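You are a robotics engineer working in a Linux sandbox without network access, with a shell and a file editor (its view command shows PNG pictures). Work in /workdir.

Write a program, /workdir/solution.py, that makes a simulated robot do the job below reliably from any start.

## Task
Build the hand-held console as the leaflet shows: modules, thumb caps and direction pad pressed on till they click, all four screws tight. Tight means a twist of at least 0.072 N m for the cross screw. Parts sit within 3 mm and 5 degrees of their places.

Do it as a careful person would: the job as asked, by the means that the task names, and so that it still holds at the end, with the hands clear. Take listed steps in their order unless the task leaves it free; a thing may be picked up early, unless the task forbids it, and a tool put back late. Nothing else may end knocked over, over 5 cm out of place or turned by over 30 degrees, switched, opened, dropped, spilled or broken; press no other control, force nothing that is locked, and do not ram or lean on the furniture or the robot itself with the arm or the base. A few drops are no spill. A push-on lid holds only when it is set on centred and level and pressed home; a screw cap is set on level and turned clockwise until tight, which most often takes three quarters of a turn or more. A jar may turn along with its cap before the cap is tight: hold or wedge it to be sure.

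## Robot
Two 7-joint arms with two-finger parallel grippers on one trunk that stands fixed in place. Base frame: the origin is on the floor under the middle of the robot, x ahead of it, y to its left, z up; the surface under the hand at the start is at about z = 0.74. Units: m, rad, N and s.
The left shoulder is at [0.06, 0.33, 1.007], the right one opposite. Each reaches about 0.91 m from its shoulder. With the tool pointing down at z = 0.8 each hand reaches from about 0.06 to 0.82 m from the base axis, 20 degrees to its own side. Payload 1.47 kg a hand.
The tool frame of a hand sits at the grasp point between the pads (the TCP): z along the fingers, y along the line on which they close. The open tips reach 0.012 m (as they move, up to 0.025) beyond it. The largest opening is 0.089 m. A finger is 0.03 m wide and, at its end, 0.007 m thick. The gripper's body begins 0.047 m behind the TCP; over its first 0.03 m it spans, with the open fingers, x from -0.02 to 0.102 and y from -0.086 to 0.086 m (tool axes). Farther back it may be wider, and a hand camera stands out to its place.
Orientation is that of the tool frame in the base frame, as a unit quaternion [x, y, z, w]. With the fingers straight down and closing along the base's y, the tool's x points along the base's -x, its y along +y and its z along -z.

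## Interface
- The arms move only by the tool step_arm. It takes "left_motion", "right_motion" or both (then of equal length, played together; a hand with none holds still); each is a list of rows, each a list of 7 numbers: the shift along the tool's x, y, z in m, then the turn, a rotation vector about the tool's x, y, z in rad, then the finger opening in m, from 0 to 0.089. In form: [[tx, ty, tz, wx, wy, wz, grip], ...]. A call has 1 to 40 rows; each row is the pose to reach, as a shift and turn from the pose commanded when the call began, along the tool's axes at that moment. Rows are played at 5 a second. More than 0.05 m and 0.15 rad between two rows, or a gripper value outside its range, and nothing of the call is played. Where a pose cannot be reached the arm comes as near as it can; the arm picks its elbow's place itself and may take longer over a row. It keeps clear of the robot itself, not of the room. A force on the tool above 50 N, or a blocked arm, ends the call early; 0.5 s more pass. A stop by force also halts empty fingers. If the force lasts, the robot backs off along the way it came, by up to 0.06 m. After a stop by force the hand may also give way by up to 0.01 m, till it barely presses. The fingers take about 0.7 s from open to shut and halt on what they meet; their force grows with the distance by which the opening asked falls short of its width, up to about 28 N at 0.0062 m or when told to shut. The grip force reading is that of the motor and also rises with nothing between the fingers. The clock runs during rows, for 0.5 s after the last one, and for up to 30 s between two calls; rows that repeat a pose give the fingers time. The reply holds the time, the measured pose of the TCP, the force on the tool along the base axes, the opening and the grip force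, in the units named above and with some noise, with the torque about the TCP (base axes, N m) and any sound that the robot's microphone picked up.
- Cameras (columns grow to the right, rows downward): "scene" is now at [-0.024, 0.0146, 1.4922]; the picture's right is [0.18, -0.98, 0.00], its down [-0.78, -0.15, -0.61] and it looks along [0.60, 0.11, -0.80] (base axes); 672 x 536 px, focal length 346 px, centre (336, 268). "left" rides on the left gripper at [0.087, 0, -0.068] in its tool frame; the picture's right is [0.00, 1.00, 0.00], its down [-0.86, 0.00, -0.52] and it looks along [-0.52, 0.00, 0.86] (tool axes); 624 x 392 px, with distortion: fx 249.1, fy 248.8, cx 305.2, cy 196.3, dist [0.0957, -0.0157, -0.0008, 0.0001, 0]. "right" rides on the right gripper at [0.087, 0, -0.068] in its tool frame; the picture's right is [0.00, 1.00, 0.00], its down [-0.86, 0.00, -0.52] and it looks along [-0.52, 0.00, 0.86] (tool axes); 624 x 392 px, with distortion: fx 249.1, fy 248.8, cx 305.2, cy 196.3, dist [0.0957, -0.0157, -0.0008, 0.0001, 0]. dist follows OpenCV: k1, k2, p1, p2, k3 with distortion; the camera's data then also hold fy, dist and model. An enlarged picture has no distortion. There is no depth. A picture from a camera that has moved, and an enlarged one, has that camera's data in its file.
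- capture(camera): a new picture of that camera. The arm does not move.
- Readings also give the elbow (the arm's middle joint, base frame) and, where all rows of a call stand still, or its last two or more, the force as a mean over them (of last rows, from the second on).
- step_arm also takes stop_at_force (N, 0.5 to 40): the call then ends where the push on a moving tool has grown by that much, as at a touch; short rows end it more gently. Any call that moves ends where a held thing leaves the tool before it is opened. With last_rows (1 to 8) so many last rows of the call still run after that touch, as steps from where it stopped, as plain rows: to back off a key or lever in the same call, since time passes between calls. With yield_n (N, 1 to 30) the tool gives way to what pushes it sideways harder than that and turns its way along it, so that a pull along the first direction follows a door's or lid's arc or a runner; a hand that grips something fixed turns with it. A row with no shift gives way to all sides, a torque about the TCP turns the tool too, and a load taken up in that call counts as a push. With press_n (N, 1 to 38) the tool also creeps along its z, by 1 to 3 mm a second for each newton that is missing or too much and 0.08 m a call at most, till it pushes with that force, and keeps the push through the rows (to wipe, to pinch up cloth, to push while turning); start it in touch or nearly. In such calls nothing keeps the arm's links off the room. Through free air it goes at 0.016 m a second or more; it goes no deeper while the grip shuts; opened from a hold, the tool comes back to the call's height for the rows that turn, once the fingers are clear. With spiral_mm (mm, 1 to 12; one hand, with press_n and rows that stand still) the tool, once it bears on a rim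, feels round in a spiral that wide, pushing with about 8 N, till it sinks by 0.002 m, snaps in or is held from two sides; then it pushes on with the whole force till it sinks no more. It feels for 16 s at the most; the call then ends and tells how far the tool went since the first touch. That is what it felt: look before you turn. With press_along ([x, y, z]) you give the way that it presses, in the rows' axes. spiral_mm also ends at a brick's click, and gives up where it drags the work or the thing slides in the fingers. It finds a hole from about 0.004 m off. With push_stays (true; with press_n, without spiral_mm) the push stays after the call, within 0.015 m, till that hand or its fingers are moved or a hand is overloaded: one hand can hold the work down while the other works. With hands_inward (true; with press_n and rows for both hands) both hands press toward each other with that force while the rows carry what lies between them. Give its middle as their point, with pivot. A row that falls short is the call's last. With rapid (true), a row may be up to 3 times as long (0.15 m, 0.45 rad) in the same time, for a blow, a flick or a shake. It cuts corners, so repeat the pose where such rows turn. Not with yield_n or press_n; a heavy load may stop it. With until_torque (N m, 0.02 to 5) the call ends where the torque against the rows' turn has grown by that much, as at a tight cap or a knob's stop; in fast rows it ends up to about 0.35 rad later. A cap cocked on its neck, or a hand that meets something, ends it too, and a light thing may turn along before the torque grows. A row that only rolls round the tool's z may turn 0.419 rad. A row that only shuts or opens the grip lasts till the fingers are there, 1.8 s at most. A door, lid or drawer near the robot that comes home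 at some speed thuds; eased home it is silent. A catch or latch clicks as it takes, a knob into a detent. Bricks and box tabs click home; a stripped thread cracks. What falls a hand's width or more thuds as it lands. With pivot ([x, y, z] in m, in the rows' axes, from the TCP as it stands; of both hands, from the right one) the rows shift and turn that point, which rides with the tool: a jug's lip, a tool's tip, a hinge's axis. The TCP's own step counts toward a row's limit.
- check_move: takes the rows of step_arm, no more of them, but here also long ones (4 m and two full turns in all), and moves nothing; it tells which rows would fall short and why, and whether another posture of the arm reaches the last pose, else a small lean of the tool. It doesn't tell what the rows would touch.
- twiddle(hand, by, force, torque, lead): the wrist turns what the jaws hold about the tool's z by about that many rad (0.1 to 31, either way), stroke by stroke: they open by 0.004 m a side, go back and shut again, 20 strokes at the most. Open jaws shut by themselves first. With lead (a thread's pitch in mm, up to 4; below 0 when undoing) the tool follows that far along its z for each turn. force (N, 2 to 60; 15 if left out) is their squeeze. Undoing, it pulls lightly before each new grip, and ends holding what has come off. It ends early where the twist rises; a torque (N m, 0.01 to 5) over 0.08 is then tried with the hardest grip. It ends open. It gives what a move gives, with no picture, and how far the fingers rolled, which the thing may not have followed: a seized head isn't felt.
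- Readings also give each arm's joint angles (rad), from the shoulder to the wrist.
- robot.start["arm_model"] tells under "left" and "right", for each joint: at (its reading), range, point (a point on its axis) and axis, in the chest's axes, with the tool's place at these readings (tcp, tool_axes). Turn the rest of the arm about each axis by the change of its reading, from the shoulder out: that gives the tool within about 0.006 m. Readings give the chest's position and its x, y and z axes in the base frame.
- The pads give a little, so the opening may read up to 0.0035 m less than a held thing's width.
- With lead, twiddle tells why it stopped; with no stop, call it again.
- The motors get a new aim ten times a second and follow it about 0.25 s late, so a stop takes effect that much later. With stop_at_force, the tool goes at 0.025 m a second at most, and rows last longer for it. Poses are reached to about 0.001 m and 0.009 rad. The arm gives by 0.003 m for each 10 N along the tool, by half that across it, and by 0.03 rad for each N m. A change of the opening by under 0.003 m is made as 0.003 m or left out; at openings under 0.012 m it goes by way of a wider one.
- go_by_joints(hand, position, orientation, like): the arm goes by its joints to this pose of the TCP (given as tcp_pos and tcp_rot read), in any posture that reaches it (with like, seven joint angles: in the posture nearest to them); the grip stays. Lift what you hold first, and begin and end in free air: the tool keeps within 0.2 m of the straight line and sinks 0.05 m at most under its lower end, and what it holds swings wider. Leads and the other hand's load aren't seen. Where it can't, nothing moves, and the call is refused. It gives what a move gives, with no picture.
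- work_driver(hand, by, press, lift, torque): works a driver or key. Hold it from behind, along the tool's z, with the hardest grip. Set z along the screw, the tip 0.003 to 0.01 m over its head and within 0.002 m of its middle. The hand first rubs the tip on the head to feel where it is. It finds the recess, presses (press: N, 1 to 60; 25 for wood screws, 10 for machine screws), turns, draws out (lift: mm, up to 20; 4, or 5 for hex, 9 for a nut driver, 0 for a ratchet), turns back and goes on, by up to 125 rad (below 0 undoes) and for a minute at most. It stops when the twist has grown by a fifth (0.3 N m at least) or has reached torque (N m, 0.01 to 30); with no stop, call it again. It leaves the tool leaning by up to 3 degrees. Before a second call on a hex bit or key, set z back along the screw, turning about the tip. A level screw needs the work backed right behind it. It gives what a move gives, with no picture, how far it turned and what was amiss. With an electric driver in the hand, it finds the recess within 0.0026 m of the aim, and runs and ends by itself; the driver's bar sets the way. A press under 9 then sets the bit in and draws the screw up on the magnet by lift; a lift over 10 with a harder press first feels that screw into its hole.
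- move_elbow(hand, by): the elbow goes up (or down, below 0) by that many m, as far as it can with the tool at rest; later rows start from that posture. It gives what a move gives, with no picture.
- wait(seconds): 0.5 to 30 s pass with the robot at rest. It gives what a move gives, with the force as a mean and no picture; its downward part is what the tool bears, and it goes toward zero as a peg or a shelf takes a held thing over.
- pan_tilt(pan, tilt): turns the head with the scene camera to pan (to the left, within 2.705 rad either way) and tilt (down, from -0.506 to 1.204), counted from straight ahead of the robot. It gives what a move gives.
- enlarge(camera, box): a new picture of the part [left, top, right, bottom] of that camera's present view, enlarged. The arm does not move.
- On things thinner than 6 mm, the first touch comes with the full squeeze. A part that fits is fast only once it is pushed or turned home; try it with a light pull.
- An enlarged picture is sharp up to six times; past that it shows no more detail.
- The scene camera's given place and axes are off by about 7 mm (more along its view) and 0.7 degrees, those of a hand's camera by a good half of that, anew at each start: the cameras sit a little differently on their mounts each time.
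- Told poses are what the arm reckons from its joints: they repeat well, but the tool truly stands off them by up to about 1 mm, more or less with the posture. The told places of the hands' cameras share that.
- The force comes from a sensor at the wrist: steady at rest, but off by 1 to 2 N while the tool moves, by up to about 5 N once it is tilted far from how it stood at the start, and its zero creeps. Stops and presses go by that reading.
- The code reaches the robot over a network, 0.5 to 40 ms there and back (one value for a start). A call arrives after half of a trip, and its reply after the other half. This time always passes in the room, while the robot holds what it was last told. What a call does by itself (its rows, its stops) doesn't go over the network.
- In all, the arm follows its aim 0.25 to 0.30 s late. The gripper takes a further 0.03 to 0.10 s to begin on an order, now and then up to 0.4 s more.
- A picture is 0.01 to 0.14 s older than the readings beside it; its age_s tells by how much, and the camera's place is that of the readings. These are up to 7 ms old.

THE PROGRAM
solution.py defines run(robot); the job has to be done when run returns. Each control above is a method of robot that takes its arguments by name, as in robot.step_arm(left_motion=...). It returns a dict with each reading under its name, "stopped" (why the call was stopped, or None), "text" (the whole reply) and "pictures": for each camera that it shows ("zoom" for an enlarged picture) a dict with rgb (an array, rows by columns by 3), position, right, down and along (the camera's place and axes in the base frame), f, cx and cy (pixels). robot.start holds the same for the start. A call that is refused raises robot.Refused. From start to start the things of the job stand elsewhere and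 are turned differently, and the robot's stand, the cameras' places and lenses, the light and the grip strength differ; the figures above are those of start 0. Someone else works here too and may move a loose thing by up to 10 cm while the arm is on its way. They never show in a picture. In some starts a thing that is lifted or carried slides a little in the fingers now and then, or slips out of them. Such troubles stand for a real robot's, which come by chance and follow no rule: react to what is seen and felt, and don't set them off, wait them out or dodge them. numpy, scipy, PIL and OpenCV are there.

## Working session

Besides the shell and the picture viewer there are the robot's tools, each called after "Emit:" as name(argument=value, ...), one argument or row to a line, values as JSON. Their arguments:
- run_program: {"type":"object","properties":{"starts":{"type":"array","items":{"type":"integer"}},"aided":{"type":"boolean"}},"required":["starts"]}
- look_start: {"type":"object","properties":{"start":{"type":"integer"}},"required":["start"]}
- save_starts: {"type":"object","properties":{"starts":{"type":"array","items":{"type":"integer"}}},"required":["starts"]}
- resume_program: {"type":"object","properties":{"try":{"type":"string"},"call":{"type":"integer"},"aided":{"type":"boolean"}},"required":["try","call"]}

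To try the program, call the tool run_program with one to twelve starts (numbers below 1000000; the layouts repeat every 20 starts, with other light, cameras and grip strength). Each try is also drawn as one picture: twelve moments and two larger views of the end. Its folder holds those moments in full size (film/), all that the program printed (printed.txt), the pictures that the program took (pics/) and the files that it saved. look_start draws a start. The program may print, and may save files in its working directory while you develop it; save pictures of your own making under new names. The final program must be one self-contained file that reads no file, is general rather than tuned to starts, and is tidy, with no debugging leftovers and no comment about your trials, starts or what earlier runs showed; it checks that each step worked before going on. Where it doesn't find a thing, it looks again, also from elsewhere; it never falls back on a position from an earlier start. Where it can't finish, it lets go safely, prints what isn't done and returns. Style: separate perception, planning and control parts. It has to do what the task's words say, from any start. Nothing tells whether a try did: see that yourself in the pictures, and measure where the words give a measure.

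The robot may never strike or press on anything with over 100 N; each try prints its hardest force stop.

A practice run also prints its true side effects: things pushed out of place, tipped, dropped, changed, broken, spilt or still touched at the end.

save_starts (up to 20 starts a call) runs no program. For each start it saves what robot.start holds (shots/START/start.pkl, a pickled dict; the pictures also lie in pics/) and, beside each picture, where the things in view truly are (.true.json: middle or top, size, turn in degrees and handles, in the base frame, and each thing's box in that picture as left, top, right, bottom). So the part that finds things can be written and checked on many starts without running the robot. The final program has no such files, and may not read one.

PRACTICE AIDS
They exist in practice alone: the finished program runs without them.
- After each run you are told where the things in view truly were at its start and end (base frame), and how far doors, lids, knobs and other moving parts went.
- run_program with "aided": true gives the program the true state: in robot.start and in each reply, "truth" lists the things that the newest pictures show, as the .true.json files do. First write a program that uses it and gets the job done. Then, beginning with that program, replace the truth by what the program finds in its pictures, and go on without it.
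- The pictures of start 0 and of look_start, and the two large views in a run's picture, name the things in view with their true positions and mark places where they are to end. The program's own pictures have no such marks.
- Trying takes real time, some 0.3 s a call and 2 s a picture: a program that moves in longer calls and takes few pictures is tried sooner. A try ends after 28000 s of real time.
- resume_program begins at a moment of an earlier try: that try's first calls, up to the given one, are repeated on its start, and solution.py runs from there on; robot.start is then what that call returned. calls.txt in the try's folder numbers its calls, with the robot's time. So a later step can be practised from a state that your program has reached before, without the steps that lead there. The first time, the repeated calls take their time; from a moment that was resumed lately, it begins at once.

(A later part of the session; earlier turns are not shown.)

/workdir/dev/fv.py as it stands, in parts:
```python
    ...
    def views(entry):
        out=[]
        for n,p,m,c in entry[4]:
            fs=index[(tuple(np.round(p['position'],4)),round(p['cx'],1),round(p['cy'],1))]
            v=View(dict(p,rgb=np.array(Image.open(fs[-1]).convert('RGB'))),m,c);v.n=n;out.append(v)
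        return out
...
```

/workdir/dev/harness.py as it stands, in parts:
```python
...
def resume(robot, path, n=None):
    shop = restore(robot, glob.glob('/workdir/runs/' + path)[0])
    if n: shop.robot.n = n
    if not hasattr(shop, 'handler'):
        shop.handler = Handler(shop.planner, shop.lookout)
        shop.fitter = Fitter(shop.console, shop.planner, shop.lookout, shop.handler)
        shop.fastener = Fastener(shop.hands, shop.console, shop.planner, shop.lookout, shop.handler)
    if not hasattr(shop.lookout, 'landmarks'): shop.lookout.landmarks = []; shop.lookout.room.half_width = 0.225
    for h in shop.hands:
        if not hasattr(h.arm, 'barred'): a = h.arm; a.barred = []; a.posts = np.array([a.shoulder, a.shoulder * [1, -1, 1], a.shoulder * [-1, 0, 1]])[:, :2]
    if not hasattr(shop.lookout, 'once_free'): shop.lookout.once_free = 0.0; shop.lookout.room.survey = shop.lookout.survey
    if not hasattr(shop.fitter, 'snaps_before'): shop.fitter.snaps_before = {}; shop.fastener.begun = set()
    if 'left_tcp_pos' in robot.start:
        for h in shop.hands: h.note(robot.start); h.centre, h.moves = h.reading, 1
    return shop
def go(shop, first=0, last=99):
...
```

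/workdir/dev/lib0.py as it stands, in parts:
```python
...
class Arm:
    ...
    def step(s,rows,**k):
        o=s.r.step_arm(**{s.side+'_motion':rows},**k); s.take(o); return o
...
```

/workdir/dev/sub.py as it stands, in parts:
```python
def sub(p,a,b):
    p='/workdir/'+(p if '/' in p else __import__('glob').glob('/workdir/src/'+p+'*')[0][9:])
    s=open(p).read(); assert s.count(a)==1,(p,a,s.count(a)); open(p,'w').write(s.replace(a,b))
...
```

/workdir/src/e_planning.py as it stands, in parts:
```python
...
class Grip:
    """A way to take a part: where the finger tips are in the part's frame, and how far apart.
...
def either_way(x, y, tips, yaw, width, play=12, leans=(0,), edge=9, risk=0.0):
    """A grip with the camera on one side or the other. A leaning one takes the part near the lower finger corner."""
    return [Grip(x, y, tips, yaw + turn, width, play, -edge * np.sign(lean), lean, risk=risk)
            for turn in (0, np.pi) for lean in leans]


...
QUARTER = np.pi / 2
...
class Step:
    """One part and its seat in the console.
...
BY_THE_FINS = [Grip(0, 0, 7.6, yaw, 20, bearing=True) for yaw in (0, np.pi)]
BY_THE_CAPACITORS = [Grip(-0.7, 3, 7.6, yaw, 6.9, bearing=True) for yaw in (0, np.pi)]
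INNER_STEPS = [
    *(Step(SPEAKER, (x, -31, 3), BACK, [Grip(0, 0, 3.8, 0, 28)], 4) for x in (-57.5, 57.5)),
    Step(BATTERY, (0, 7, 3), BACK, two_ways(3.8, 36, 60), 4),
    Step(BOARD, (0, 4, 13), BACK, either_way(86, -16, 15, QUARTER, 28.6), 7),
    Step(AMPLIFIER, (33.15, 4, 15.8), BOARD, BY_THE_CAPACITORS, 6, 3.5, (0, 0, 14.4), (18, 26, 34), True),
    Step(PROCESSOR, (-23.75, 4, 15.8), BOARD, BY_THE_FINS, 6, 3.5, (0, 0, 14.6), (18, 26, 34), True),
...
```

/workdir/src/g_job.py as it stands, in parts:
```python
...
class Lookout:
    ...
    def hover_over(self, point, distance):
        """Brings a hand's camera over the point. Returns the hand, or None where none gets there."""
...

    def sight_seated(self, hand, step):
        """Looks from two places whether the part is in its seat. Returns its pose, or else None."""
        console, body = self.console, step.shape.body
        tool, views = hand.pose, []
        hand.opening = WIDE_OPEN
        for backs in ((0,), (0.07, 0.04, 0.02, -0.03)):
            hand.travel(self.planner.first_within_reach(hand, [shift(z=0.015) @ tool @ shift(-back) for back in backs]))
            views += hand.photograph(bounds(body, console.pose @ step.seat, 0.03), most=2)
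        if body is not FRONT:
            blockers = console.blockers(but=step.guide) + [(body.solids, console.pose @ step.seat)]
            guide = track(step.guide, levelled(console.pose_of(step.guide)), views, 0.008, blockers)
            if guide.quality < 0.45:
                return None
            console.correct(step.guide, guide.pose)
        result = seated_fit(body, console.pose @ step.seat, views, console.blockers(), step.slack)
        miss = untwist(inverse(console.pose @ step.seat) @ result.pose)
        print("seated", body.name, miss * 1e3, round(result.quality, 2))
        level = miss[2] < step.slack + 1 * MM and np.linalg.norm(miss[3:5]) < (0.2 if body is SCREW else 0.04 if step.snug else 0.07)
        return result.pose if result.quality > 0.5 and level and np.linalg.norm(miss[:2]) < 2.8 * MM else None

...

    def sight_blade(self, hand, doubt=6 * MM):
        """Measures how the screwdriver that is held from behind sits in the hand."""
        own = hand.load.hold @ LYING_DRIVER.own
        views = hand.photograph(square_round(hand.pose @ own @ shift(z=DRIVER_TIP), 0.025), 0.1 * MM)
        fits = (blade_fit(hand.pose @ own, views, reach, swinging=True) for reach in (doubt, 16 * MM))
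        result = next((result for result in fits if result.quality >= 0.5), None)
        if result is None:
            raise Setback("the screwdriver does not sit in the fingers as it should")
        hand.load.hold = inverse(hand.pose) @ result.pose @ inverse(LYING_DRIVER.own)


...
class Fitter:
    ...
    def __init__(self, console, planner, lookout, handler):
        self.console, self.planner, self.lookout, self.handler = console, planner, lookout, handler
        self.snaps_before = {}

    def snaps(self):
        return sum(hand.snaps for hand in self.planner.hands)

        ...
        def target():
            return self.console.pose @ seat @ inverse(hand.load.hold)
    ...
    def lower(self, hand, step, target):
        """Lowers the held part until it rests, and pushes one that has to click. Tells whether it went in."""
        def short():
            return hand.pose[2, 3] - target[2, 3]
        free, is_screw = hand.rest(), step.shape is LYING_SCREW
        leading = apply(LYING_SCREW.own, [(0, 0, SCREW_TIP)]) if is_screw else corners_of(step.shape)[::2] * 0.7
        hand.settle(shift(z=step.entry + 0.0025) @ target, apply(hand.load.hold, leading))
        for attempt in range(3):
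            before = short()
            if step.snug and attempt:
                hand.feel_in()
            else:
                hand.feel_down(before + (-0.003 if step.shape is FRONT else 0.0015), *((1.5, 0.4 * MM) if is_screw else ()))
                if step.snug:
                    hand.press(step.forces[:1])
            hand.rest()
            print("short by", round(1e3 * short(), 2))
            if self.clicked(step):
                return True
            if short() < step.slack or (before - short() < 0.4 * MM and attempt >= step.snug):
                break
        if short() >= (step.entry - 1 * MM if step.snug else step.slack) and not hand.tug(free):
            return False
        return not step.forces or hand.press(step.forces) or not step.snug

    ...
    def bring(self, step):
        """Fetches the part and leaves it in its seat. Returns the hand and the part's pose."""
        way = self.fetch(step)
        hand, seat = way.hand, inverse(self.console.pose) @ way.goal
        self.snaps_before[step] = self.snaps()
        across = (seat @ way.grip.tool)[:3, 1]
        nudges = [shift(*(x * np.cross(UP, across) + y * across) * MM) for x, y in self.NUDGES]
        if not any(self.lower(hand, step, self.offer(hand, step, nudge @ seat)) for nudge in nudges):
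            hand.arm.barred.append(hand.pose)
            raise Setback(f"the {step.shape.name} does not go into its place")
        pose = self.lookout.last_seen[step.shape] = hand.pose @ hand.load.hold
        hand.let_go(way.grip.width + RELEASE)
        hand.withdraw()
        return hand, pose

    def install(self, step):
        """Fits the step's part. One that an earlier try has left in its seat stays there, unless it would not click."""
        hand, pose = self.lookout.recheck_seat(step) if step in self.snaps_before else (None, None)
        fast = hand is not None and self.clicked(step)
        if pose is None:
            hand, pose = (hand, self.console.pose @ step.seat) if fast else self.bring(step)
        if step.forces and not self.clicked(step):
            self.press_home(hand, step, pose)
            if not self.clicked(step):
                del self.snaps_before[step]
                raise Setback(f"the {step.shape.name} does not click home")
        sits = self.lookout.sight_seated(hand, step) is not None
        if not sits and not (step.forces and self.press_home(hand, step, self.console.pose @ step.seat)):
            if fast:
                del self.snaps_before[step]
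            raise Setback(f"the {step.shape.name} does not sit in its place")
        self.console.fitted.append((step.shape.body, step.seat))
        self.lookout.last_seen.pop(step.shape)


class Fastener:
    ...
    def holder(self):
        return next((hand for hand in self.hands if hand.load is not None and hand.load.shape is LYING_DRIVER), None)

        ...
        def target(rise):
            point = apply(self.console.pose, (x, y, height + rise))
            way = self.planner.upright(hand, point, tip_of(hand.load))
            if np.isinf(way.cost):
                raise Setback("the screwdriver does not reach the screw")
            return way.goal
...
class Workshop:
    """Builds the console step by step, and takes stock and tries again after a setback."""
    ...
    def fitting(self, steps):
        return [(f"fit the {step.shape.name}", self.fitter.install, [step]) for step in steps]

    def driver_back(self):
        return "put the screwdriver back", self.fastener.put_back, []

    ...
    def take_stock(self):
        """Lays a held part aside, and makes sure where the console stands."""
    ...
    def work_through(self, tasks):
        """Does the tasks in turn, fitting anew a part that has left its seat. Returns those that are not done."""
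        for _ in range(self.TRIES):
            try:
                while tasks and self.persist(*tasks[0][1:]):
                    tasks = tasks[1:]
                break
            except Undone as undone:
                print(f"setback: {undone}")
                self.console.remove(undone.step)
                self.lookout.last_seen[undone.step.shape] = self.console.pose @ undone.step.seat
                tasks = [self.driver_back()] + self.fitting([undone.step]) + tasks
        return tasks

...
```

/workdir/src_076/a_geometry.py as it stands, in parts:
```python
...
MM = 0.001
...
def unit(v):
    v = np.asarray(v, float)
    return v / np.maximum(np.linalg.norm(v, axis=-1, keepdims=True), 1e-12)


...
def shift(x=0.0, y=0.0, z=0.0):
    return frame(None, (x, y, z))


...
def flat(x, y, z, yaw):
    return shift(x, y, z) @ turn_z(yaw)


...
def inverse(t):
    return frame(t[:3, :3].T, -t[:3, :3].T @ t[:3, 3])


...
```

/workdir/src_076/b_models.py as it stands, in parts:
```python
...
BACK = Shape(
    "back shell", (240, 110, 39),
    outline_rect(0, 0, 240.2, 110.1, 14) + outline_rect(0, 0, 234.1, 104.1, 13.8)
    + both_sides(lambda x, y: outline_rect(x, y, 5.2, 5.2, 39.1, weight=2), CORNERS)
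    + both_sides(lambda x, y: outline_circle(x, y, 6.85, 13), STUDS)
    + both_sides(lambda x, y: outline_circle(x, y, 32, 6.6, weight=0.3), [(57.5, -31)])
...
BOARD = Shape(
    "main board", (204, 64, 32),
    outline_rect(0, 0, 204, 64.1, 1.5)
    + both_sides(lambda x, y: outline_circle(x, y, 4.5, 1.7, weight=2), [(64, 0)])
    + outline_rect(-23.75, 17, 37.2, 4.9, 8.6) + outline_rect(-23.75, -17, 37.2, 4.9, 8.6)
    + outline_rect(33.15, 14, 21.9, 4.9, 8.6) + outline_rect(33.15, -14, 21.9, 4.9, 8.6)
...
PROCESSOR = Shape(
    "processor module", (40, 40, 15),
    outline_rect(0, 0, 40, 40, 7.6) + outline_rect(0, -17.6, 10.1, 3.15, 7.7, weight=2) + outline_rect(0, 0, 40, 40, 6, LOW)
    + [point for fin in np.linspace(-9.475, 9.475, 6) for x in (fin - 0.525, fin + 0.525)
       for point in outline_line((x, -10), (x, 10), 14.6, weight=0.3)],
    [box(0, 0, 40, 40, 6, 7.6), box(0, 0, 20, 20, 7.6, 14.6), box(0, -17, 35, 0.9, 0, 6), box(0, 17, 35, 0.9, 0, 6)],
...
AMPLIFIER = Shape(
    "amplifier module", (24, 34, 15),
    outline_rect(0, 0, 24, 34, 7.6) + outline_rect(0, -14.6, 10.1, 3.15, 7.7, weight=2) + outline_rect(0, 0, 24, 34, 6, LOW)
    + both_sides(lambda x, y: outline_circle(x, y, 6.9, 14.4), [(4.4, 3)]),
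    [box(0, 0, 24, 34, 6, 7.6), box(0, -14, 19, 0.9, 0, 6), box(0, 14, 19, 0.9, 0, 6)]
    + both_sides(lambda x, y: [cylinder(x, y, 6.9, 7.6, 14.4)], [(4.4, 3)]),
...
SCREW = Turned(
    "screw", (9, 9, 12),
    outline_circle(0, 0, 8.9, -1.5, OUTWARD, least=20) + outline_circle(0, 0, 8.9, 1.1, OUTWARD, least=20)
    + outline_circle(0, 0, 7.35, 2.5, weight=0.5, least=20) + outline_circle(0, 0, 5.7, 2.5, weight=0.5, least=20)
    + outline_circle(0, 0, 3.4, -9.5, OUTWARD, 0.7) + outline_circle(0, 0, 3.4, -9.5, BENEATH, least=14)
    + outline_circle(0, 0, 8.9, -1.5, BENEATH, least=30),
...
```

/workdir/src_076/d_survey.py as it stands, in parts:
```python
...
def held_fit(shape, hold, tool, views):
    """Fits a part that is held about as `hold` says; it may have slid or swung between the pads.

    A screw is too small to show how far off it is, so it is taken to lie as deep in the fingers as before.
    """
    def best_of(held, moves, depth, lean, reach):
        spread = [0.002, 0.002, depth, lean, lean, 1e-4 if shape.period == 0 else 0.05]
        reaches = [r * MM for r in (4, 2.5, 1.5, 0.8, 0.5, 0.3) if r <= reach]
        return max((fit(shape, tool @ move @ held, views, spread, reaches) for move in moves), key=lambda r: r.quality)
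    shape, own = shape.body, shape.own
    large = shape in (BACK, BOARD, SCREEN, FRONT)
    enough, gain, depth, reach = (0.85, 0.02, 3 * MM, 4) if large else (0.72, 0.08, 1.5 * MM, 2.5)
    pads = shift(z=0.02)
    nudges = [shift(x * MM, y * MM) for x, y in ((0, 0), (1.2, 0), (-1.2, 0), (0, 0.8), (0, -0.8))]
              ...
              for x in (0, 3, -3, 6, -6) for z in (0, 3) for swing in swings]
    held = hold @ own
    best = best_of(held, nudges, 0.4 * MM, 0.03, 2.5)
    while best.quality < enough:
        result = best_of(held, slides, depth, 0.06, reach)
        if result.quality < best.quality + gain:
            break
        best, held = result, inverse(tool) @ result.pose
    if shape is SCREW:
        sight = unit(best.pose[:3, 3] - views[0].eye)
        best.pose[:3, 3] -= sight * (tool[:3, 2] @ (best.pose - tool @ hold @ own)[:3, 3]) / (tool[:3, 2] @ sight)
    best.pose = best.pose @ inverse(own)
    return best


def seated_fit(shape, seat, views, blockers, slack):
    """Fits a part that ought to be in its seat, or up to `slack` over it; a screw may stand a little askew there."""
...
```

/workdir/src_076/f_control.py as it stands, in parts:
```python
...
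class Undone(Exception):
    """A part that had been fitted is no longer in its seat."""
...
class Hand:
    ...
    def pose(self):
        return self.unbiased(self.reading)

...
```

```bash
cd /workdir && cat > /tmp/e1.py <<'E'
exec(open('dev/sub.py').read())
sub('d_','''    A screw is too small to show how far off it is, so it is taken to lie as deep in the fingers as before.
''','''    A screw is too small to show how far off it is, so it is taken to lie as deep in the fingers as before.
    A module shows that by its width, and has to be known best.
''')
sub('d_','''    if shape is SCREW:
        sight = unit(best.pose[:3, 3] - views[0].eye)
        best.pose''','''    sight = unit(best.pose[:3, 3] - views[0].eye)
    if shape in (AMPLIFIER, PROCESSOR):
        farther = [shift(*distance * MM * sight @ tool[:3, :3]) for distance in (0, 2.5, 5)]
        result = best_of(inverse(tool) @ best.pose, farther, 2 * MM, 0.03, 1.5)
        best = result if result.quality > best.quality - 0.025 else best
    if shape is SCREW:
        best.pose''')
sub('e_','Grip(-0.7, 3, 7.6, yaw, 6.9, bearing=True)','Grip(-0.7, 3, 8.1, yaw, 6.9, bearing=True)')
sub('e_','''INNER_STEPS = [
''','''BOARD_STEP = Step(BOARD, (0, 4, 13), BACK, either_way(86, -16, 15, QUARTER, 28.6), 7)
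INNER_STEPS = [
''')
sub('e_','''    Step(BOARD, (0, 4, 13), BACK, either_way(86, -16, 15, QUARTER, 28.6), 7),
''','''    BOARD_STEP,
''')
sub('g_','''        """Lowers the held part until it rests, and pushes one that has to click. Tells whether it went in."""
        def short():
            return hand.pose[2, 3] - target[2, 3]
''','''        """Lowers the held part until it rests, and pushes one that has to click. Tells whether it went in.

        The push shoves a snug part back against the finger tips, so its height is then told by theirs.
        """
        def short():
            return hand.pose[2, 3] - (self.console.pose @ step.seat @ hand.load.grip.tool if step.snug else target)[2, 3]
''')
sub('g_','(before - short() < 0.4 * MM and attempt >= step.snug)','(before - short() < 0.4 * MM and not step.snug)')
sub('g_','''    def sight_seated(self, hand, step):
''','''    def sight_seated(self, hand, step, enough=0.5):
''')
sub('g_','return result.pose if result.quality > 0.5 and level','return result.pose if result.quality > enough and level')
sub('g_','''    def sight_blade(self''','''    def check_fitted(self, step):
        """Makes sure that a fitted part is still in its seat, even if another one has fallen on it."""
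        hand = self.hover_over((self.console.pose @ step.seat)[:3, 3], 1.7 * step.shape.radius)
        if hand is not None and self.sight_seated(hand, step, 0.35) is None:
            raise Undone(step)

    def sight_blade(self''')
sub('g_','''        self.snaps_before = {}
''','''        self.snaps_before, self.tried = {}, set()
''')
sub('g_','''        """Fits the step's part. One that an earlier try has left in its seat stays there, unless it would not click."""
''','''        """Fits the step's part. One that an earlier try has left in its seat stays there, unless it would not click.

        A part that caught on the board in an earlier try may have drawn that out of the console.
        """
        if step in self.tried and step.guide is BOARD:
            self.lookout.check_fitted(BOARD_STEP)
''')
sub('g_','''        self.snaps_before[step] = self.snaps()
''','''        self.snaps_before[step] = self.snaps()
        self.tried.add(step)
''')
sub('g_','tasks = [self.driver_back()] + self.fitting([undone.step]) + tasks','tasks = [self.driver_back()] * (self.fastener.holder() is not None) + self.fitting([undone.step]) + tasks')
s=open('dev/harness.py').read()
s=s.replace("    if 'left_tcp_pos' in robot.start:","    if not hasattr(shop.fitter, 'tried'): shop.fitter.tried = set()\n    if 'left_tcp_pos' in robot.start:")
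open('dev/harness.py','w').write(s)
E
python3 /tmp/e1.py; sed -n 120,150p dev/harness.py; cat dev/m17.py dev/m2.py; sed -n 260,275p src/d_survey.py; ./ln 076_start133 488 600 120 | grep -n "^>\|setback\|w1[0-9].* g0" | head -40
```

```text
        k = next((k for k, t in enumerate(tasks) if t[1] == action and t[2] == arguments), None)
        if k is not None: log('TASK', k, tasks[k][0])
        ok = persist(s, action, arguments)
        if k is not None and ok: checkpoint(s, k)
        return ok
    Workshop.persist = logged
    rest = shop.work_through(tasks[first:last + 1])
    print('FAILED ' + rest[0][0] if rest else 'DONE')
    Workshop.persist = persist
    if last == 99: shop.stand_down()
def run(robot):
    try: main(robot)
    except Exception: log(traceback.format_exc()); _SAID.append(" < ".join(f.name for f in traceback.extract_tb(sys.exc_info()[2])[::-1] if f.name != "g") + " " + repr(sys.exc_info()[1]))
    pickle.dump(_FITS, open('fits.pkl', 'wb'))
    _print('\n'.join(_SAID)[-1500:])
def dropping(shop, plan, seed, lean=(-0.3, 0.9), over=0.6):
    """dev: lets parts fall on purpose. plan: {part name: number of drops for each step}"""
    rng = np.random.default_rng(seed); count = {}
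    offer = Fitter.offer
    def dropper(s, hand, step, seat):
        if count.get(step, 0) >= plan.get(step.shape.name, 0): return offer(s, hand, step, seat)
        count[step] = count.get(step, 0) + 1
        load = hand.load; big = step.shape.radius > 0.04
        for _ in range(200):
            if rng.random() < over: p = apply(s.console.pose, (rng.uniform(-.13, .13), rng.uniform(-.07, .07), 0))
            else:
                p = load.source[:3, 3] + rng.uniform(.1, .9) * (s.console.pose[:3, 3] - load.source[:3, 3])
            tool = hand.pose @ turn_z(rng.uniform(-.5, .5)) @ turn_y(rng.uniform(*lean) * (.15 if big else 1)) @ turn_x(rng.uniform(-.3, .3) * (.3 if big else 1))
            mid = apply(tool @ load.hold, load.shape.middle)
            tool = shift(p[0] - mid[0], p[1] - mid[1], -0.2) @ tool
            tool = hand.raised(tool)
def main(robot):
    Workshop.TRIES = 4
    if robot.start['time'] < 1200:
        shop = resume(robot, '073_start117/ck_11.pkl', 830)
        for h in shop.hands: h.parked = False; h.opening = h.width
        shop.lookout.last_seen[LYING_SCREW] = flat(.4957, -.0524, .7793, 2.09)
        go(shop, 12, 12)
    else:
        go(resume(robot, '073_start118/ck_16.pkl'), 17, 17)
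def main(robot):
    # resumes at the checkpoint named in dev/ck.txt: "RUN K LAST"
    name, k, last = open('/workdir/dev/ck.txt').read().split()
    Workshop.TRIES = 3
    go(resume(robot, '%s*/ck_%s.pkl' % (name, k)), int(k) + 1, int(last))
    return best


def seated_fit(shape, seat, views, blockers, slack):
    """Fits a part that ought to be in its seat, or up to `slack` over it; a screw may stand a little askew there."""
    leaning, swing = 0.08 if shape is SCREW else 0.03, 1e-4 if shape.period == 0 else 0.05
    starts = ([shift(z=z) for z in np.arange(0, slack, 1.5 * MM)]
              + [shift(x * MM, y * MM) for x, y in ((1.5, 0), (-1.5, 0), (0, 1.5), (0, -1.5))])
    return max((fit(shape, seat @ start, views, [0.003, 0.003, 0.001, leaning, leaning, swing],
                    np.array([2, 1.2, 0.7, 0.4]) * MM, blockers) for start in starts), key=lambda result: result.quality)


def tip_contrast(pose, views):
    """How much darker the screwdriver's black tip looks than the steel behind it, from -1 to 1."""
    contrasts = []
    for view in views:
1:> take_stock [545s]
2:> clear_hands [545s]
3:> lay_aside right [545s]
4:> glance [545s]
7:> put_down right (472.0 36.0 740.0 yaw -150.0) [555s]
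14: #433 t531 step r 2x[0 18.9] p [470.9 31.2 783.4] F [-0.3 -1.6 0.5] M [250. -120. 20.] w19.1 g0 
15: #434 t532 step r 5x[0. 0. -12. 0. 0. 0. 18.9] p [468.9 30. 794.4] F [-0.4 -1.4 -0.9] M [230. -80. 20.] w19.1 g0 
16: #435 t534 step r 3x[7.11 -0.6 -38.59 0. 0. 0. 18.9] p [469. 28.9 833.9] F [-0.5 -1.6 -0.8] M [250. -70. 30.] w19.1 g0 
17:> find_console [565s]
21:> install amplifier module [568s]
22:> recheck_seat amplifier module [568s]
23:> bring amplifier module [568s]
24:> fetch amplifier module [568s]
25:> find amplifier module [568s]
26:> inspect_fallen amplifier module (472.0 36.2 748.4 yaw -150.1 tilt 0.3) [568s]
27:> inspect_rolled amplifier module (472.0 36.2 748.4 yaw -150.1 tilt 0.3) [568s]
28:> look_round amplifier module [568s]
35:> inspect_tumbled amplifier module [595s]
36:> look_round amplifier module [595s]
41:> to_seat way 17.62 right w7 gcost 0.00 to (340.9 -93.8 755.0 yaw -89.7 tilt 0.1)
42:> look_over_bench [612s]
47:> glance [616s]
50:> to_relay way 36.02 right w7 gcost 1.83 odd tilt 30 rest 2 to (352.0 132.0 740.0 yaw -120.0)
51:> pick amplifier module way 17.62 right w7 gcost 0.00 to (340.9 -93.8 755.0 yaw -89.7 tilt 0.1) [628s]
56: #478 t591 step r 2x[0 18.9] p [430.6 10.7 820.4] F [-0.5 -1.4 -0.3] M [220. -70. 0.] w18.7 g0 
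58: #480 t592 step r 1x[-0.02 -0. -11.71 0. 0. 0. 18.9] p [431.4 10.4 832.] F [-0.7 -1.1 -0.5] M [160. -100. -10.] w18.7 g0
65: #486 t600 step r 9x[0.15 0.11 3.5 0. 0. 0. 18.9] sf1.5 p [477.6 34.3 782.4] F [-0.7 -0.8 0.3] M [150. -90. 0.] w18.7 g0
66: #487 t601 step r 2x[0 18.9] p [477.6 34.3 782.5] F [-0.7 -0.9 0.2] M [150. -80. 0.] w18.7 g0 
69:> note_taken amplifier module (473.5 36.5 748.2 yaw -151.7 tilt 3.1) [640s]
71:> offer right amplifier module (33.1 4.0 15.8 yaw 0.0) [641s]
76:setback: the console is no longer where it was
77:> take_stock [645s]
78:> clear_hands [645s]
79:> lay_aside right [645s]
80:> glance [645s]
83:> put_down right (352.0 132.0 740.0 yaw -120.0) [651s]
90: #512 t623 step r 2x[0 18.9] p [355.2 132.1 774.1] F [-0.5 -1.2 -0.1] M [160. -60. 0.] w19.1 g0 
91: #513 t625 step r 5x[0. 0. -12. 0. 0. 0. 18.9] p [355.2 131.6 785.8] F [-0.7 -1.2 -0.5] M [180. -90. 0.] w19.1 g0 
92: #514 t626 step r 4x[0.08 -0.23 -46. 0. 0. 0. 18.9] p [355.7 131.5 832.2] F [-0.5 -1. -0.2] M [160. -90. 0.] w19.1 g0 
93:> find_console [659s]
```

```bash
cd /workdir && cat > dev/m18.py <<'E'
def main(robot):
    Workshop.TRIES = 4
    if robot.start['time'] > 500:
        shop = resume(robot, '076_start133/ck_4.pkl', 435)
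        for h in shop.hands: h.parked = False; h.opening = h.width
        step = INNER_STEPS[4]
        shop.fitter.tried.add(step); shop.fitter.snaps_before[step] = 0
        shop.lookout.last_seen[AMPLIFIER] = flat(.472, .0362, .7484, np.radians(-150))
        shop.take_stock()
        go(shop, 5, 6)
    else:
        go(resume(robot, '076_start133/ck_4.pkl'), 5, 6)
E
./mk m18
```

```text
(no output)
```

Emit:
resume_program(
  try="076_start133",
  call=435,
)

```text
start 133: the program ran to its end; ended at 1055 s after 413 calls; force stops 0; side effects: none; picture: runs/077_start133/film.png
truly, at the start (base frame, m): beige back shell middle [0.614, 0.165, 0.76], turned -90.0 degrees; silver flat battery middle [0.536, -0.179, 0.745], turned -34.0 degrees; green main board middle [0.75, 0.169, 0.77], turned 79.0 degrees; black screen middle [0.707, 0.435, 0.757], turned -91.0 degrees; teal front shell middle [0.5, 0.457, 0.754], turned -108.0 degrees; round speaker middle [0.484, 0.128, 0.744], turned -74.0 degrees; round speaker middle [0.48, 0.075, 0.744], turned -75.0 degrees; blue processor module middle [0.535, -0.038, 0.747], turned 59.0 degrees; red amplifier module middle [0.449, -0.102, 0.747], turned 110.0 degrees; black thumb cap middle [0.644, -0.022, 0.748], turned 33.0 degrees; black thumb cap middle [0.601, -0.117, 0.748], turned 19.0 degrees; orange direction pad middle [0.441, -0.218, 0.747], turned -169.0 degrees; cross screw middle [0.424, 0.106, 0.744], turned 108.0 degrees; cross screw middle [0.71, -0.194, 0.744], turned -3.0 degrees; cross screw middle [0.594, -0.242, 0.744], turned 24.0 degrees; cross screw middle [0.554, -0.104, 0.744], turned -143.0 degrees
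truly, at the end (base frame, m): beige back shell middle [0.335, -0.057, 0.76], turned -94.0 degrees; silver flat battery middle [0.343, -0.058, 0.748], turned -94.0 degrees; green main board middle [0.339, -0.057, 0.769], turned -94.0 degrees; black screen middle [0.707, 0.435, 0.757], turned -91.0 degrees; teal front shell middle [0.5, 0.457, 0.754], turned -108.0 degrees; round speaker middle [0.308, 0.003, 0.747], turned -80.0 degrees; round speaker middle [0.299, -0.113, 0.747], turned -49.0 degrees; blue processor module middle [0.341, -0.033, 0.763], turned -95.0 degrees; red amplifier module middle [0.336, -0.09, 0.763], turned -94.0 degrees; black thumb cap middle [0.644, -0.022, 0.748], turned 33.0 degrees; black thumb cap middle [0.601, -0.117, 0.748], turned 19.0 degrees; orange direction pad middle [0.441, -0.218, 0.747], turned -169.0 degrees; cross screw middle [0.423, 0.106, 0.744], turned 143.0 degrees; cross screw middle [0.71, -0.194, 0.744], turned -3.0 degrees; cross screw middle [0.594, -0.242, 0.744], turned 24.0 degrees; cross screw middle [0.554, -0.104, 0.744], turned -143.0 degrees
setback: the main board is no longer in its place
DONE
```

```bash
cd /workdir; ./sm 077 | cut -c1-250; grep "held_fit" runs/077*/log.txt | sed 's/  */ /g' | cut -c1-150; for r in 125 128 130 131 134 135; do echo "== $r"; ./sm 076_start$r 40 | grep '!' | cut -c1-420; done
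```

```text
19:T 5 amplifier module;seat -1. 1.31 -1.21 0.17;29:!the main board is no longer in its place
30:T 4 main board;sb 1.0;seat -0.15 -0.03 -0.17 0.72;ck 541
107:T 5 amplifier module;seat -0. 0.09 -0.08 0.78;sb 5.63;sb 1.33;seat -0.05 0.34 0.32 0.77;ck 788
326:T 6 processor module;sb 6.11;sb 5.41;sb 4.71;seat -0.61 -0.11 -0.31 0.81;ck 848;
 held_fit main board [519, 520] (279.8 -61.8 805.9 yaw -89.2 tilt 0.8) q0.77 s386 moved [ 0.48 -0.12 -0.42 -4.95 -7.82 -2.86]
 held_fit main board [525, 526] (339.3 -60.4 763.4 yaw -89.5 tilt 0.0) q0.75 s378 moved [-0.46 -0.01 0.35 1.75 6.93 1.99]
 held_fit amplifier module [714] (470.6 36.4 806.5 yaw -30.0 tilt 5.1) q0.91 s91 moved [-1.21 0.08 0.82 0.92 10.99 -3.47]
 held_fit amplifier module [756] (339.1 -32.8 804.9 yaw -89.4 tilt 1.2) q0.92 s54 moved [ 0.18 -0.11 0.94 -6.22 -19.83 -3.28]
 held_fit amplifier module [761] (339.7 -92.8 766.5 yaw -89.5 tilt 0.2) q0.91 s53 moved [-0.17 -0.02 0.2 -1.92 1.19 -0.66]
 held_fit processor module [811] (342.7 26.9 801.3 yaw -90.5 tilt 0.4) q0.92 s76 moved [-0.4 0.02 4.35 2.32 -9.08 0.26]
 held_fit processor module [817] (342.1 -34.8 766.4 yaw -90.5 tilt 0.5) q0.92 s76 moved [ 0.11 -0.06 -0.12 -2.06 -0.79 -0.24]
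== 125
1367:T 19 thumb cap;sb 5.4;sb 5.4;1416:tug 0.5;sb 4.17;sb 4.17;1437:tug 0.3;sb 4.39;sb 4.39;1458:tug 0.0;sb 4.21;sb 4.21;tug 0.199;sb 4.3;sb 4.3;tug 0.199;sb 4.66;sb 4.56;tug -0.09;1522:!the thumb cap does not go into its place;sb 3.52;1619:crown 1.2070503335083194;seat -0.61 -0.41 0.73 0.91;ck 1403
== 128
1129:T 16 tighten;head 6.9;driven False -47.4 [ -7.5 0.06 175.94];1174:!the screw is not driven home;head 5.5;driven False -49.4 [-11.79 0.28 171.97];1228:!the screw is not driven home;1261:!the console is no longer where it was;1288:!the console is no longer where it was;1315:!the console is no longer where it was;head 4.8;driven False -45.2 [ -7.7 0.82 163.54];1358:!the screw is not driven home;head 2.1;driven True
== 130
490:T 7 screen;534:!the console is no longer where it was;sb 0.05;seat 0.26 0.06 -0.22 0.88;ck 516
== 131
837:T 12 screw;883:!the fingers did not close on the screw;929:!the fingers did not close on the screw;g -0.47;sb -0.06;seat -0.18 -0.11 -0.33 0.95;ck 881
== 134
555:T 8 front shell;574:!the front shell is no longer where it was;sb 3.0;seat 0.08 0.35 0.27 0.89;ck 543
1452:T 20 thumb cap;1495:!the console is no longer where it was;sb 2.33;seat -0.09 -0.4 0.81 0.89;ck 1350;
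== 135
942:T 13 tighten;988:!the screwdriver is not where the other hand holds it out;head 6.5;driven True 1.0 [ -2.74 -0.23 178.54];ck 958
```

```bash
cd /workdir && n=$(grep -n "> offer .* processor" runs/077*/log.txt | head -1 | cut -d: -f1); ./ln 077 $n $((n+42)) 190; ./ln 076_start128 1129 1200 200
```

```text
> offer left processor module (-23.7 4.0 15.8 yaw -0.0) [590s]
 #809 t981 go_b l [0.73 0.03 0.09 2.42 -0. 0.69 -0.76] p [343.2 25.6 838.5] F [-0.5 -0.1 -0.3] M [10. -80. 10.] w20.0 g26 
 #810 t982 step l 2x[0 12.] p [343.4 25.5 838.5] F [-0.6 -0.2 -0.3] M [10. -100. 10.] w20.0 g26 
 held_fit processor module [811] (342.7 26.9 801.3 yaw -90.5 tilt 0.4) q0.92 s76 moved [-0.4 0.02 4.35 2.32 -9.08 0.26]
 track main board [812, 813] (341.9 -58.6 752.5 yaw -90.5 tilt 0.2) q0.94 s225 moved [0.11 0.24 -0.11 -3.58 2. 1.46]
 #814 t984 step l 1x[0.02 -0. -4.84 0. 0. 0. 12.] p [343.4 25.7 843.7] F [-0.4 -0.5 -0.3] M [60. -60. 10.] w20.0 g26 
 #815 t985 step l 3x[61.64 -0.25 0.43 -5.13 4.92 -1.11 12.] p [342.7 -36.3 843.5] F [-0.5 -0.3 -0.3] M [40. -70. 0.] w20.0 g26 
 #816 t988 step l 4x[-0.43 -0.27 39.76 0.72 -0.39 -0.47 12.] sf5 p [343.5 -36.1 803.5] F [-0.2 -0.3 -0.2] M [50. -40. 10.] w20.0 g26 
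 held_fit processor module [817] (342.1 -34.8 766.4 yaw -90.5 tilt 0.5) q0.92 s76 moved [0.11 -0.06 -0.12 -2.06 -0.79 -0.24]
 settle_fit main board [812, 813, 818, 819] (341.8 -58.6 752.8 yaw -90.5 tilt 0.3) q0.87 s318 moved [-0.02 -0.03 0.34 -1.42 -2.82 -0.04]
> lower left processor module (342.2 -35.0 792.6 yaw -90.6 tilt 179.2) [599s]
 #820 t989 step l 2x[0 12.] p [343.4 -36. 803.6] F [-0.3 -0.2 0.] M [30. -40. 20.] w20.0 g26 
 #821 t990 step l 2x[-0.03 -0.3 2.39 0.88 1.64 0.16 12.] sf6 p [343.4 -36.2 801.6] F [-0.3 -0.3 -0.3] M [40. -40. 10.] w20.0 g26 
 #822 t992 step l 25x[-0.19 -0.07 14.81 0. 0. 0. 12.] sf3.0 p [343.7 -36.6 798.3] F [-0.4 -0.4 0.2] M [10. -80. 20.] w20.0 g26 STOP8
 #823 t994 step l 7x[0 12.] {pn18, 'yield_n': 1} p [344.3 -36.2 794.5] F [0.1 2.5 14.1] M [-160. -80. -10.] w20.0 g26 
 #824 t995 step l 5x[0 12.] {pn15, 'yield_n': 1} p [344.3 -35.8 794.] F [0.2 1.2 15.3] M [-40. -40. 10.] w20.0 g26 
 #825 t997 step l 5x[0 12.] {pn8, 'yield_n': 1} p [344.2 -35.7 794.] F [-0.1 0.8 10.2] M [-130. -120. 10.] w20.0 g26 
 #826 t998 step l 5x[0 12.] {pn3, 'yield_n': 1} p [343.5 -35. 794.2] F [-0.9 -0.6 4.] M [-80. -130. 10.] w20.0 g25 
 #827 t1000 step l 5x[0 12.] {pn1, 'yield_n': 1} p [343.4 -33.9 794.4] F [-0.8 -1. 0.5] M [-40. -140. -10.] w20.0 g26 
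 #828 t1001 step l 2x[0 12.] p [343.4 -33.9 794.4] F [-0.8 -0.7 0.6] M [-30. -110. 0.] w20.0 g25 
short by 6.11
 #829 t1018 step l 7x[0 12.] {pn14, 'spiral_mm': 2.5} p [344.4 -33.3 793.7] F [-2.6 0.4 9.7] M [20. 10. 150.] w20.0 g26 the left tool went since the first touch: [0.0003, 0.0018, -0.0007] 
 #830 t1019 step l 2x[0 12.] p [344.5 -33.3 793.7] F [-2.6 0.1 9.5] M [20. -10. 150.] w20.0 g26 
short by 5.41
 #831 t1036 step l 7x[0 12.] {pn14, 'spiral_mm': 2.5} p [341.1 -33.9 793.] F [-1. -3.3 8.9] M [-80. -20. -70.] w20.0 g26 the left tool went since the first touch: [-0.0033, -0.0005, -0.0008]
 #832 t1037 step l 2x[0 12.] p [341.1 -33.8 793.] F [-0.8 -3.1 8.7] M [-100. 10. -70.] w20.0 g26 
short by 4.71
 #833 t1039 step l 7x[0 12.] {pn18, 'yield_n': 1} p [340.8 -34.1 792.1] F [-0.9 -0.1 17.8] M [100. -100. 80.] w20.0 g26 
 #834 t1041 step l 7x[0 12.] {pn26, 'yield_n': 1} p [341.1 -35.1 788.4] F [-1.7 0.2 26.3] M [110. 30. 60.] w20.0 g26 heard: snap 
 #835 t1042 step l 5x[0 12.] {pn25, 'yield_n': 1} p [341.1 -35.1 788.4] F [0.7 -0.7 23.4] M [80. 30. 10.] w20.0 g26 
 #836 t1044 step l 5x[0 12.] {pn15, 'yield_n': 1} p [341.1 -35.1 788.4] F [-1.3 0. 17.4] M [-50. -120. 40.] w20.0 g26 
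 #837 t1046 step l 5x[0 12.] {pn8, 'yield_n': 1} p [340.9 -34.5 788.4] F [-0.2 -0.9 9.3] M [-60. 20. 70.] w20.0 g26 
 #838 t1047 step l 5x[0 12.] {pn3, 'yield_n': 1} p [340.1 -33.6 788.6] F [-1.1 -0.1 4.8] M [-30. -50. 40.] w20.0 g26 
 #839 t1049 step l 5x[0 12.] {pn1, 'yield_n': 1} p [340.9 -33. 788.8] F [0.1 -0.7 -0.8] M [10. -30. 30.] w20.0 g26 
 #840 t1050 step l 2x[0 26.5] p [340.9 -33. 788.8] F [-0.3 -0.3 0.] M [30. -60. 10.] w26.0 g0 
 #841 t1051 step l 4x[-0. 0. -12. 0. 0. 0. 26.5] p [340.9 -33.2 801.] F [-0.5 -0.6 0.1] M [100. -80. 0.] w26.0 g0 
 #842 t1052 step l 3x[0.25 -0.01 -30.12 0. 0. 0. 26.5] p [340.7 -33.6 830.4] F [-0.3 -0.3 -0.3] M [40. -50. 10.] w26.0 g0 
 #843 t1054 step l 1x[0.43 0.1 -14.58 -0. -0. 0.94 89.] p [340.5 -33.4 844.9] F [-0.3 -0.2 -0.1] M [20. -50. 0.] w88.9 g0 
 #846 t1055 step l 3x[-70.01 -0.03 -0.37 -0.29 0.58 1.54 89.] p [345.4 36.5 845.] F [-0.3 -0.4 -0.1] M [50. -60. 0.] w88.9 g0 
 track main board [844, 845, 847, 848] (338.3 -56.5 753.3 yaw -94.1 tilt 0.4) q0.62 s209 moved [-1.98 -3.58 0.43 0.25 -7.2 -62.58]
 seated_fit processor module [844, 845, 847, 848] (339.9 -32.2 755.6 yaw -94.4 tilt 0.9) q0.81 s464 moved [-0.61 -0.11 -0.31 -14.21 15.08 -4.76]
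seated processor module [-0.61 -0.11 -0.31 -14.21 15.08 -4.76] 0.81
CHECKPOINT 6 call 848
TASK 16 tighten a screw
> tighten screw [1343s]
> take_from_behind [1343s]
> feel_plate left screw [1343s]
> hover left screw [1343s]
 #959 t1324 go_b l [1.09 0.21 0.04 1.71 -0.01 1.22 0.01] p [290.5 -153.9 991.2] F [-0.4 -1. -0.8] M [140. -130. -10.] w32.0 g27 
 #960 t1325 step l 2x[0 0.] p [290.5 -153.9 991.] F [-0.4 -0.9 -1.] M [110. -120. -10.] w32.0 g28 
 track front shell [961, 962] (321.0 -44.2 755.3 yaw 96.5 tilt 0.4) q0.82 s171 moved [2.24 0.74 0.62 -5.7 -4.53 6.97]
 blade_fit [963] q0.89 c0.08 tip moved [-0.97 -0.22 0.01]
 #964 t1326 step l 1x[-0.25 0.13 9.01 -0.89 1.78 -1.09 0.] p [289.6 -154.1 982.4] F [-0.2 -0.9 -1.] M [120. -90. 0.] w32.0 g28 
 #965 t1327 step l 1x[0.02 -0.16 3.6 -0.78 0.51 -0.38 0.] sf5 p [289.5 -155.2 978.7] F [-0.3 -1.3 -0.7] M [180. -110. 0.] w32.0 g28 
 track front shell [966, 967] (321.1 -44.2 755.4 yaw 96.4 tilt 0.4) q0.82 s176 moved [-0.02 -0.15 0.07 -6.7 -3.05 -0.83]
 blade_fit [968] q0.84 c0.08 tip moved [0.09 -0.01 0.01]
 #969 t1329 step l 2x[-0.41 -0.24 1.41 -0.75 0.73 -0.27 0.] sf6 p [289.5 -155.2 977.3] F [-0.5 -1. -1.1] M [130. -140. -10.] w32.0 g27 
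 #970 t1330 step l 2x[0 0.] p [289.6 -155.2 977.1] F [-0.1 -0.9 -0.9] M [120. -70. 0.] w32.0 g27 
 #971 t1337 step l 40x[0.01 0.01 23.53 0. 0. 0. 0.] sf2 p [289.6 -154.9 959.1] F [0. -1.1 0.3] M [140. -80. -10.] w32.0 g27 STOP34
 #972 t1339 step l 6x[-0.03 -0.04 -17. 0. 0. 0. 0.] p [289.2 -153.1 975.7] F [-0.1 -1.4 -0.9] M [190. -80. -10.] w32.0 g28 
> hover left screw [1358s]
 #973 t1340 step l 1x[0.02 0.01 -6.72 0. 0. 0. 0.] p [289.1 -153.4 982.8] F [-0.5 -1.1 -1.5] M [150. -130. -10.] w32.0 g28 
 #974 t1340 step l 1x[14.48 4.31 -4.4 0.96 -3.87 6.02 0.] p [291.3 -168.7 986.4] F [-0.5 -1. -1.2] M [120. -140. 0.] w32.0 g27 
 track front shell [975, 976] (321.5 -44.5 755.2 yaw 96.4 tilt 0.6) q0.72 s176 moved [-0.4 -0.36 -0.21 -8.48 -5.31 -0.38]
 blade_fit [977] q0.92 c0.11 tip moved [-0.15 -0.03 0.01]
 #978 t1342 step l 1x[-0.03 0.13 4.99 -0.68 -3.68 2.5 0.] p [291.4 -167.7 982.4] F [0. -1.1 -0.8] M [140. -70. -10.] w32.0 g27 
 #979 t1342 step l 1x[0.15 0.1 8.01 -0.34 -1.16 1.4 0.] sf5 p [292.9 -169.1 974.3] F [-0.1 -1.1 -1.] M [140. -90. -10.] w32.0 g28 
 track front shell [980, 981] (321.3 -44.0 755.7 yaw 96.4 tilt 0.5) q0.79 s174 moved [0.52 0.19 0.51 -4.94 -6.48 -0.06]
 blade_fit [982] q0.92 c0.11 tip moved [-0.01 -0.04 0.01]
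 #983 t1344 step l 2x[-1.08 0.59 1.49 4.61 10.07 2.84 0.] sf6 p [291.4 -168. 972.8] F [0.2 -0.9 -1.] M [110. -40. 0.] w32.0 g28 
 #984 t1345 step l 2x[0.27 -0.15 -0.01 -0.08 -0.56 -2.19 0.] sf6 p [291.4 -168.3 972.7] F [-0.3 -0.6 -0.9] M [60. -110. -10.] w32.0 g28 
 #985 t1346 step l 2x[0 0.] p [291.3 -168.2 972.5] F [-0.3 -1. -0.7] M [130. -120. 0.] w32.0 g28 
 #986 t1349 step l 26x[-0.01 0. 15.13 0. 0. 0. 0.] sf2 p [291.5 -168.4 965.8] F [-0.2 -0.8 -0.6] M [220. -130. -10.] w32.0 g27 STOP13
head at 6.9
 #987 t1350 step l 3x[-0. 0.01 -6. 0. 0. 0. 0.] p [292.2 -168.5 971.9] F [-0.4 -0.8 -1.1] M [90. -120. -10.] w32.0 g28 
 #988 t1353 step l 11x[0. 0. -0. 0. 0. -2349.19 0.] {'rapid': True} p [290.5 -153.8 972.1] F [-0.6 -0.9 -0.9] M [120. -160. -10.] w32.0 g28 
 #989 t1362 step l 38x[0. 0. -0. 0. 0. 4712.39 0.] {pn7, ut0.06} p [280.3 -159.9 963.8] F [-1.1 0.4 5.] M [380. 30. 10.] w32.0 g27 
 #990 t1366 step l 18x[0. 0. -8.7 0. 0. -4712.39 0.] {'rapid': True} p [290.2 -154.9 968.3] F [-0.5 -1.3 -1.2] M [170. -140. -10.] w31.7 g27 
 #991 t1374 step l 38x[0. 0. -0. 0. 0. 4712.39 0.] {pn3.5, ut0.06} p [281.1 -160.4 959.5] F [0.9 -0.9 1.7] M [0. -320. -20.] w31.7 g26 
 #992 t1378 step l 18x[0. 0. -6.6 0. 0. -4712.39 0.] {'rapid': True} p [290.7 -154. 964.1] F [0.2 -0.4 -2.3] M [50. -20. 0.] w31.7 g27 
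 #993 t1389 step l 38x[0. 0. -0. 0. 0. 4712.39 0.] {pn7, ut0.06} p [280.1 -160.6 955.8] F [-2.6 -0.4 6.4] M [250. 160. 10.] w31.7 g27 
 #994 t1393 step l 18x[0. 0. -8.7 0. 0. -4712.39 0.] {'rapid': True} p [291. -155. 961.] F [0.3 -2.5 -0.5] M [-10. -200. 0.] w31.7 g27 
 #995 t1405 step l 38x[0. 0. -0. 0. 0. 4712.39 0.] {pn7, ut0.06} p [280.9 -159.2 954.3] F [-0.5 -0.9 6.4] M [180. -160. 0.] w31.7 g26 
 #996 t1410 step l 18x[0. 0. -8.7 0. 0. -4712.39 0.] {'rapid': True} p [290.6 -154.5 959.8] F [-0.2 -1.1 -0.6] M [140. -90. -10.] w31.7 g27 
 #997 t1421 step l 38x[0. 0. -0. 0. 0. 4712.39 0.] {pn7, ut0.06} p [281.6 -160. 911.4] F [-1. -1. 6.1] M [150. -100. -10.] w31.7 g27 
driven False -47.4 [-7.5 0.06 175.94]
 #998 t1422 step l 5x[0. 0. -3. 0. 0. -100. 0.] {} p [281.4 -159.8 911.5] F [-0.4 -1.3 3.] M [0. 160. -50.] w31.7 g26 
 #999 t1425 step l 9x[-0.08 -0.11 -25. 0. 0. 0. 0.] p [281.1 -159.2 935.3] F [-0.3 -1.1 -0.8] M [130. -120. -10.] w31.7 g27 
setback: the screw is not driven home
> take_stock [1459s]
> clear_hands [1459s]
 #1000 t1426 step l 4x[-0.15 -0.16 -46.3 0. 0. 0. 0.] p [281.1 -159.3 981.7] F [-0.3 -0.9 -0.8] M [120. -120. -10.] w31.7 g27 
> find_console [1460s]
 #1001 t1428 go_b l [1.18 0.27 -0.03 1.6 -0.01 1.33 -2.23] p [280.8 -161.5 997.9] F [-0.7 -1.3 -0.7] M [150. -180. -20.] w31.7 g27 
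 #1002 t1429 go_b l [1.18 0.25 -0.03 1.58 -0.02 1.36 -2.23] p [280.1 -161. 1011.5] F [-0.1 -0.7 -0.6] M [70. -90. -10.] w31.7 g27 
 #1003 t1431 go_b l [1.17 0.24 -0.02 1.52 -0.01 1.42 -2.23] p [280.6 -161.1 1041.9] F [-0.5 -1.1 -0.6] M [130. -140. -10.] w31.7 g27 
 #1004 t1432 go_b l [1.15 0.23 -0.01 1.37 0. 1.55 -2.26] p [281.6 -160.1 1100.9] F [0.6 -1.2 -1.2] M [160. 10. -10.] w31.7 g27 
 #1005 t1435 go_b l [0.93 -0.56 0.03 2.31 0.02 1.02 -0.01] p [288.9 -0.1 1098.] F [0.3 -0.8 -0.2] M [120. 0. 0.] w31.7 g27 
 #1006 t1437 go_b l [0.92 -0.5 0.04 2.61 0.03 0.65 -0.02] p [289.5 0.1 978.4] F [0. -0.8 -0.6] M [100. -60. 20.] w31.7 g27 
 #1007 t1438 step l 2x[0 0.] p [289.5 0.1 978.4] F [-0.1 -0.9 -0.7] M [110. -80. 30.] w31.7 g26 
 track front shell [1008, 1009] (318.2 -34.5 754.2 yaw 94.5 tilt 0.3) q0.58 s174 moved [9.82 2.05 -1.48 4.4 0.54 -32.71]
> tighten screw [1470s]
> take_from_behind [1470s]
> feel_plate left screw [1470s]
> hover left screw [1470s]
 #1010 t1440 go_b l [1.04 0.16 0.09 1.78 -0.01 1.2 0.01] p [284. -142.8 990.6] F [-0.4 -1.3 -0.8] M [160. -140. -10.] w31.7 g27 
 #1011 t1441 step l 2x[0 0.] p [284.2 -142.4 990.6] F [-0.4 -0.9 -1.1] M [110. -140. 0.] w31.7 g26 
 track front shell [1012, 1013] (318.8 -33.9 755.3 yaw 94.3 tilt 0.4) q0.84 s175 moved [0.54 -0.7 1.06 -4.53 -4.7 -3.68]
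 blade_fit [1014] q0.88 c0.07 tip moved [-5.68 -0.17 0.12]
 #1015 t1442 step l 1x[5.41 -0.1 8.94 2.39 -2.04 1.43 0.] p [286.7 -147.8 982.2] F [-0.3 -1. -0.9] M [120. -120. -10.] w31.7 g27 
 #1016 t1443 step l 1x[-0.1 -0.06 3.84 -0.26 0.86 0.52 0.] sf5 p [287. -147.5 978.4] F [-0.1 -1. -0.5] M [120. -90. 0.] w31.7 g27 
 track front shell [1017, 1018] (318.8 -34.2 755.5 yaw 94.3 tilt 0.5) q0.78 s175 moved [-0.31 0.02 0.17 -5.41 -6.5 -0.31]
 blade_fit [1019] q0.85 c-0.14 tip moved [1.84 -0.12 -0.02]
 #1020 t1444 step l 2x[-1.72 -0.07 2.22 0.05 1.37 0.45 0.] sf6 p [287. -146.1 976.2] F [-0.1 -0.9 -0.8] M [110. -90. 0.] w31.7 g27 
 #1021 t1445 step l 2x[0 0.] p [287. -146.2 976.] F [-0.2 -1.1 -0.5] M [130. -100. 0.] w31.7 g26 
```

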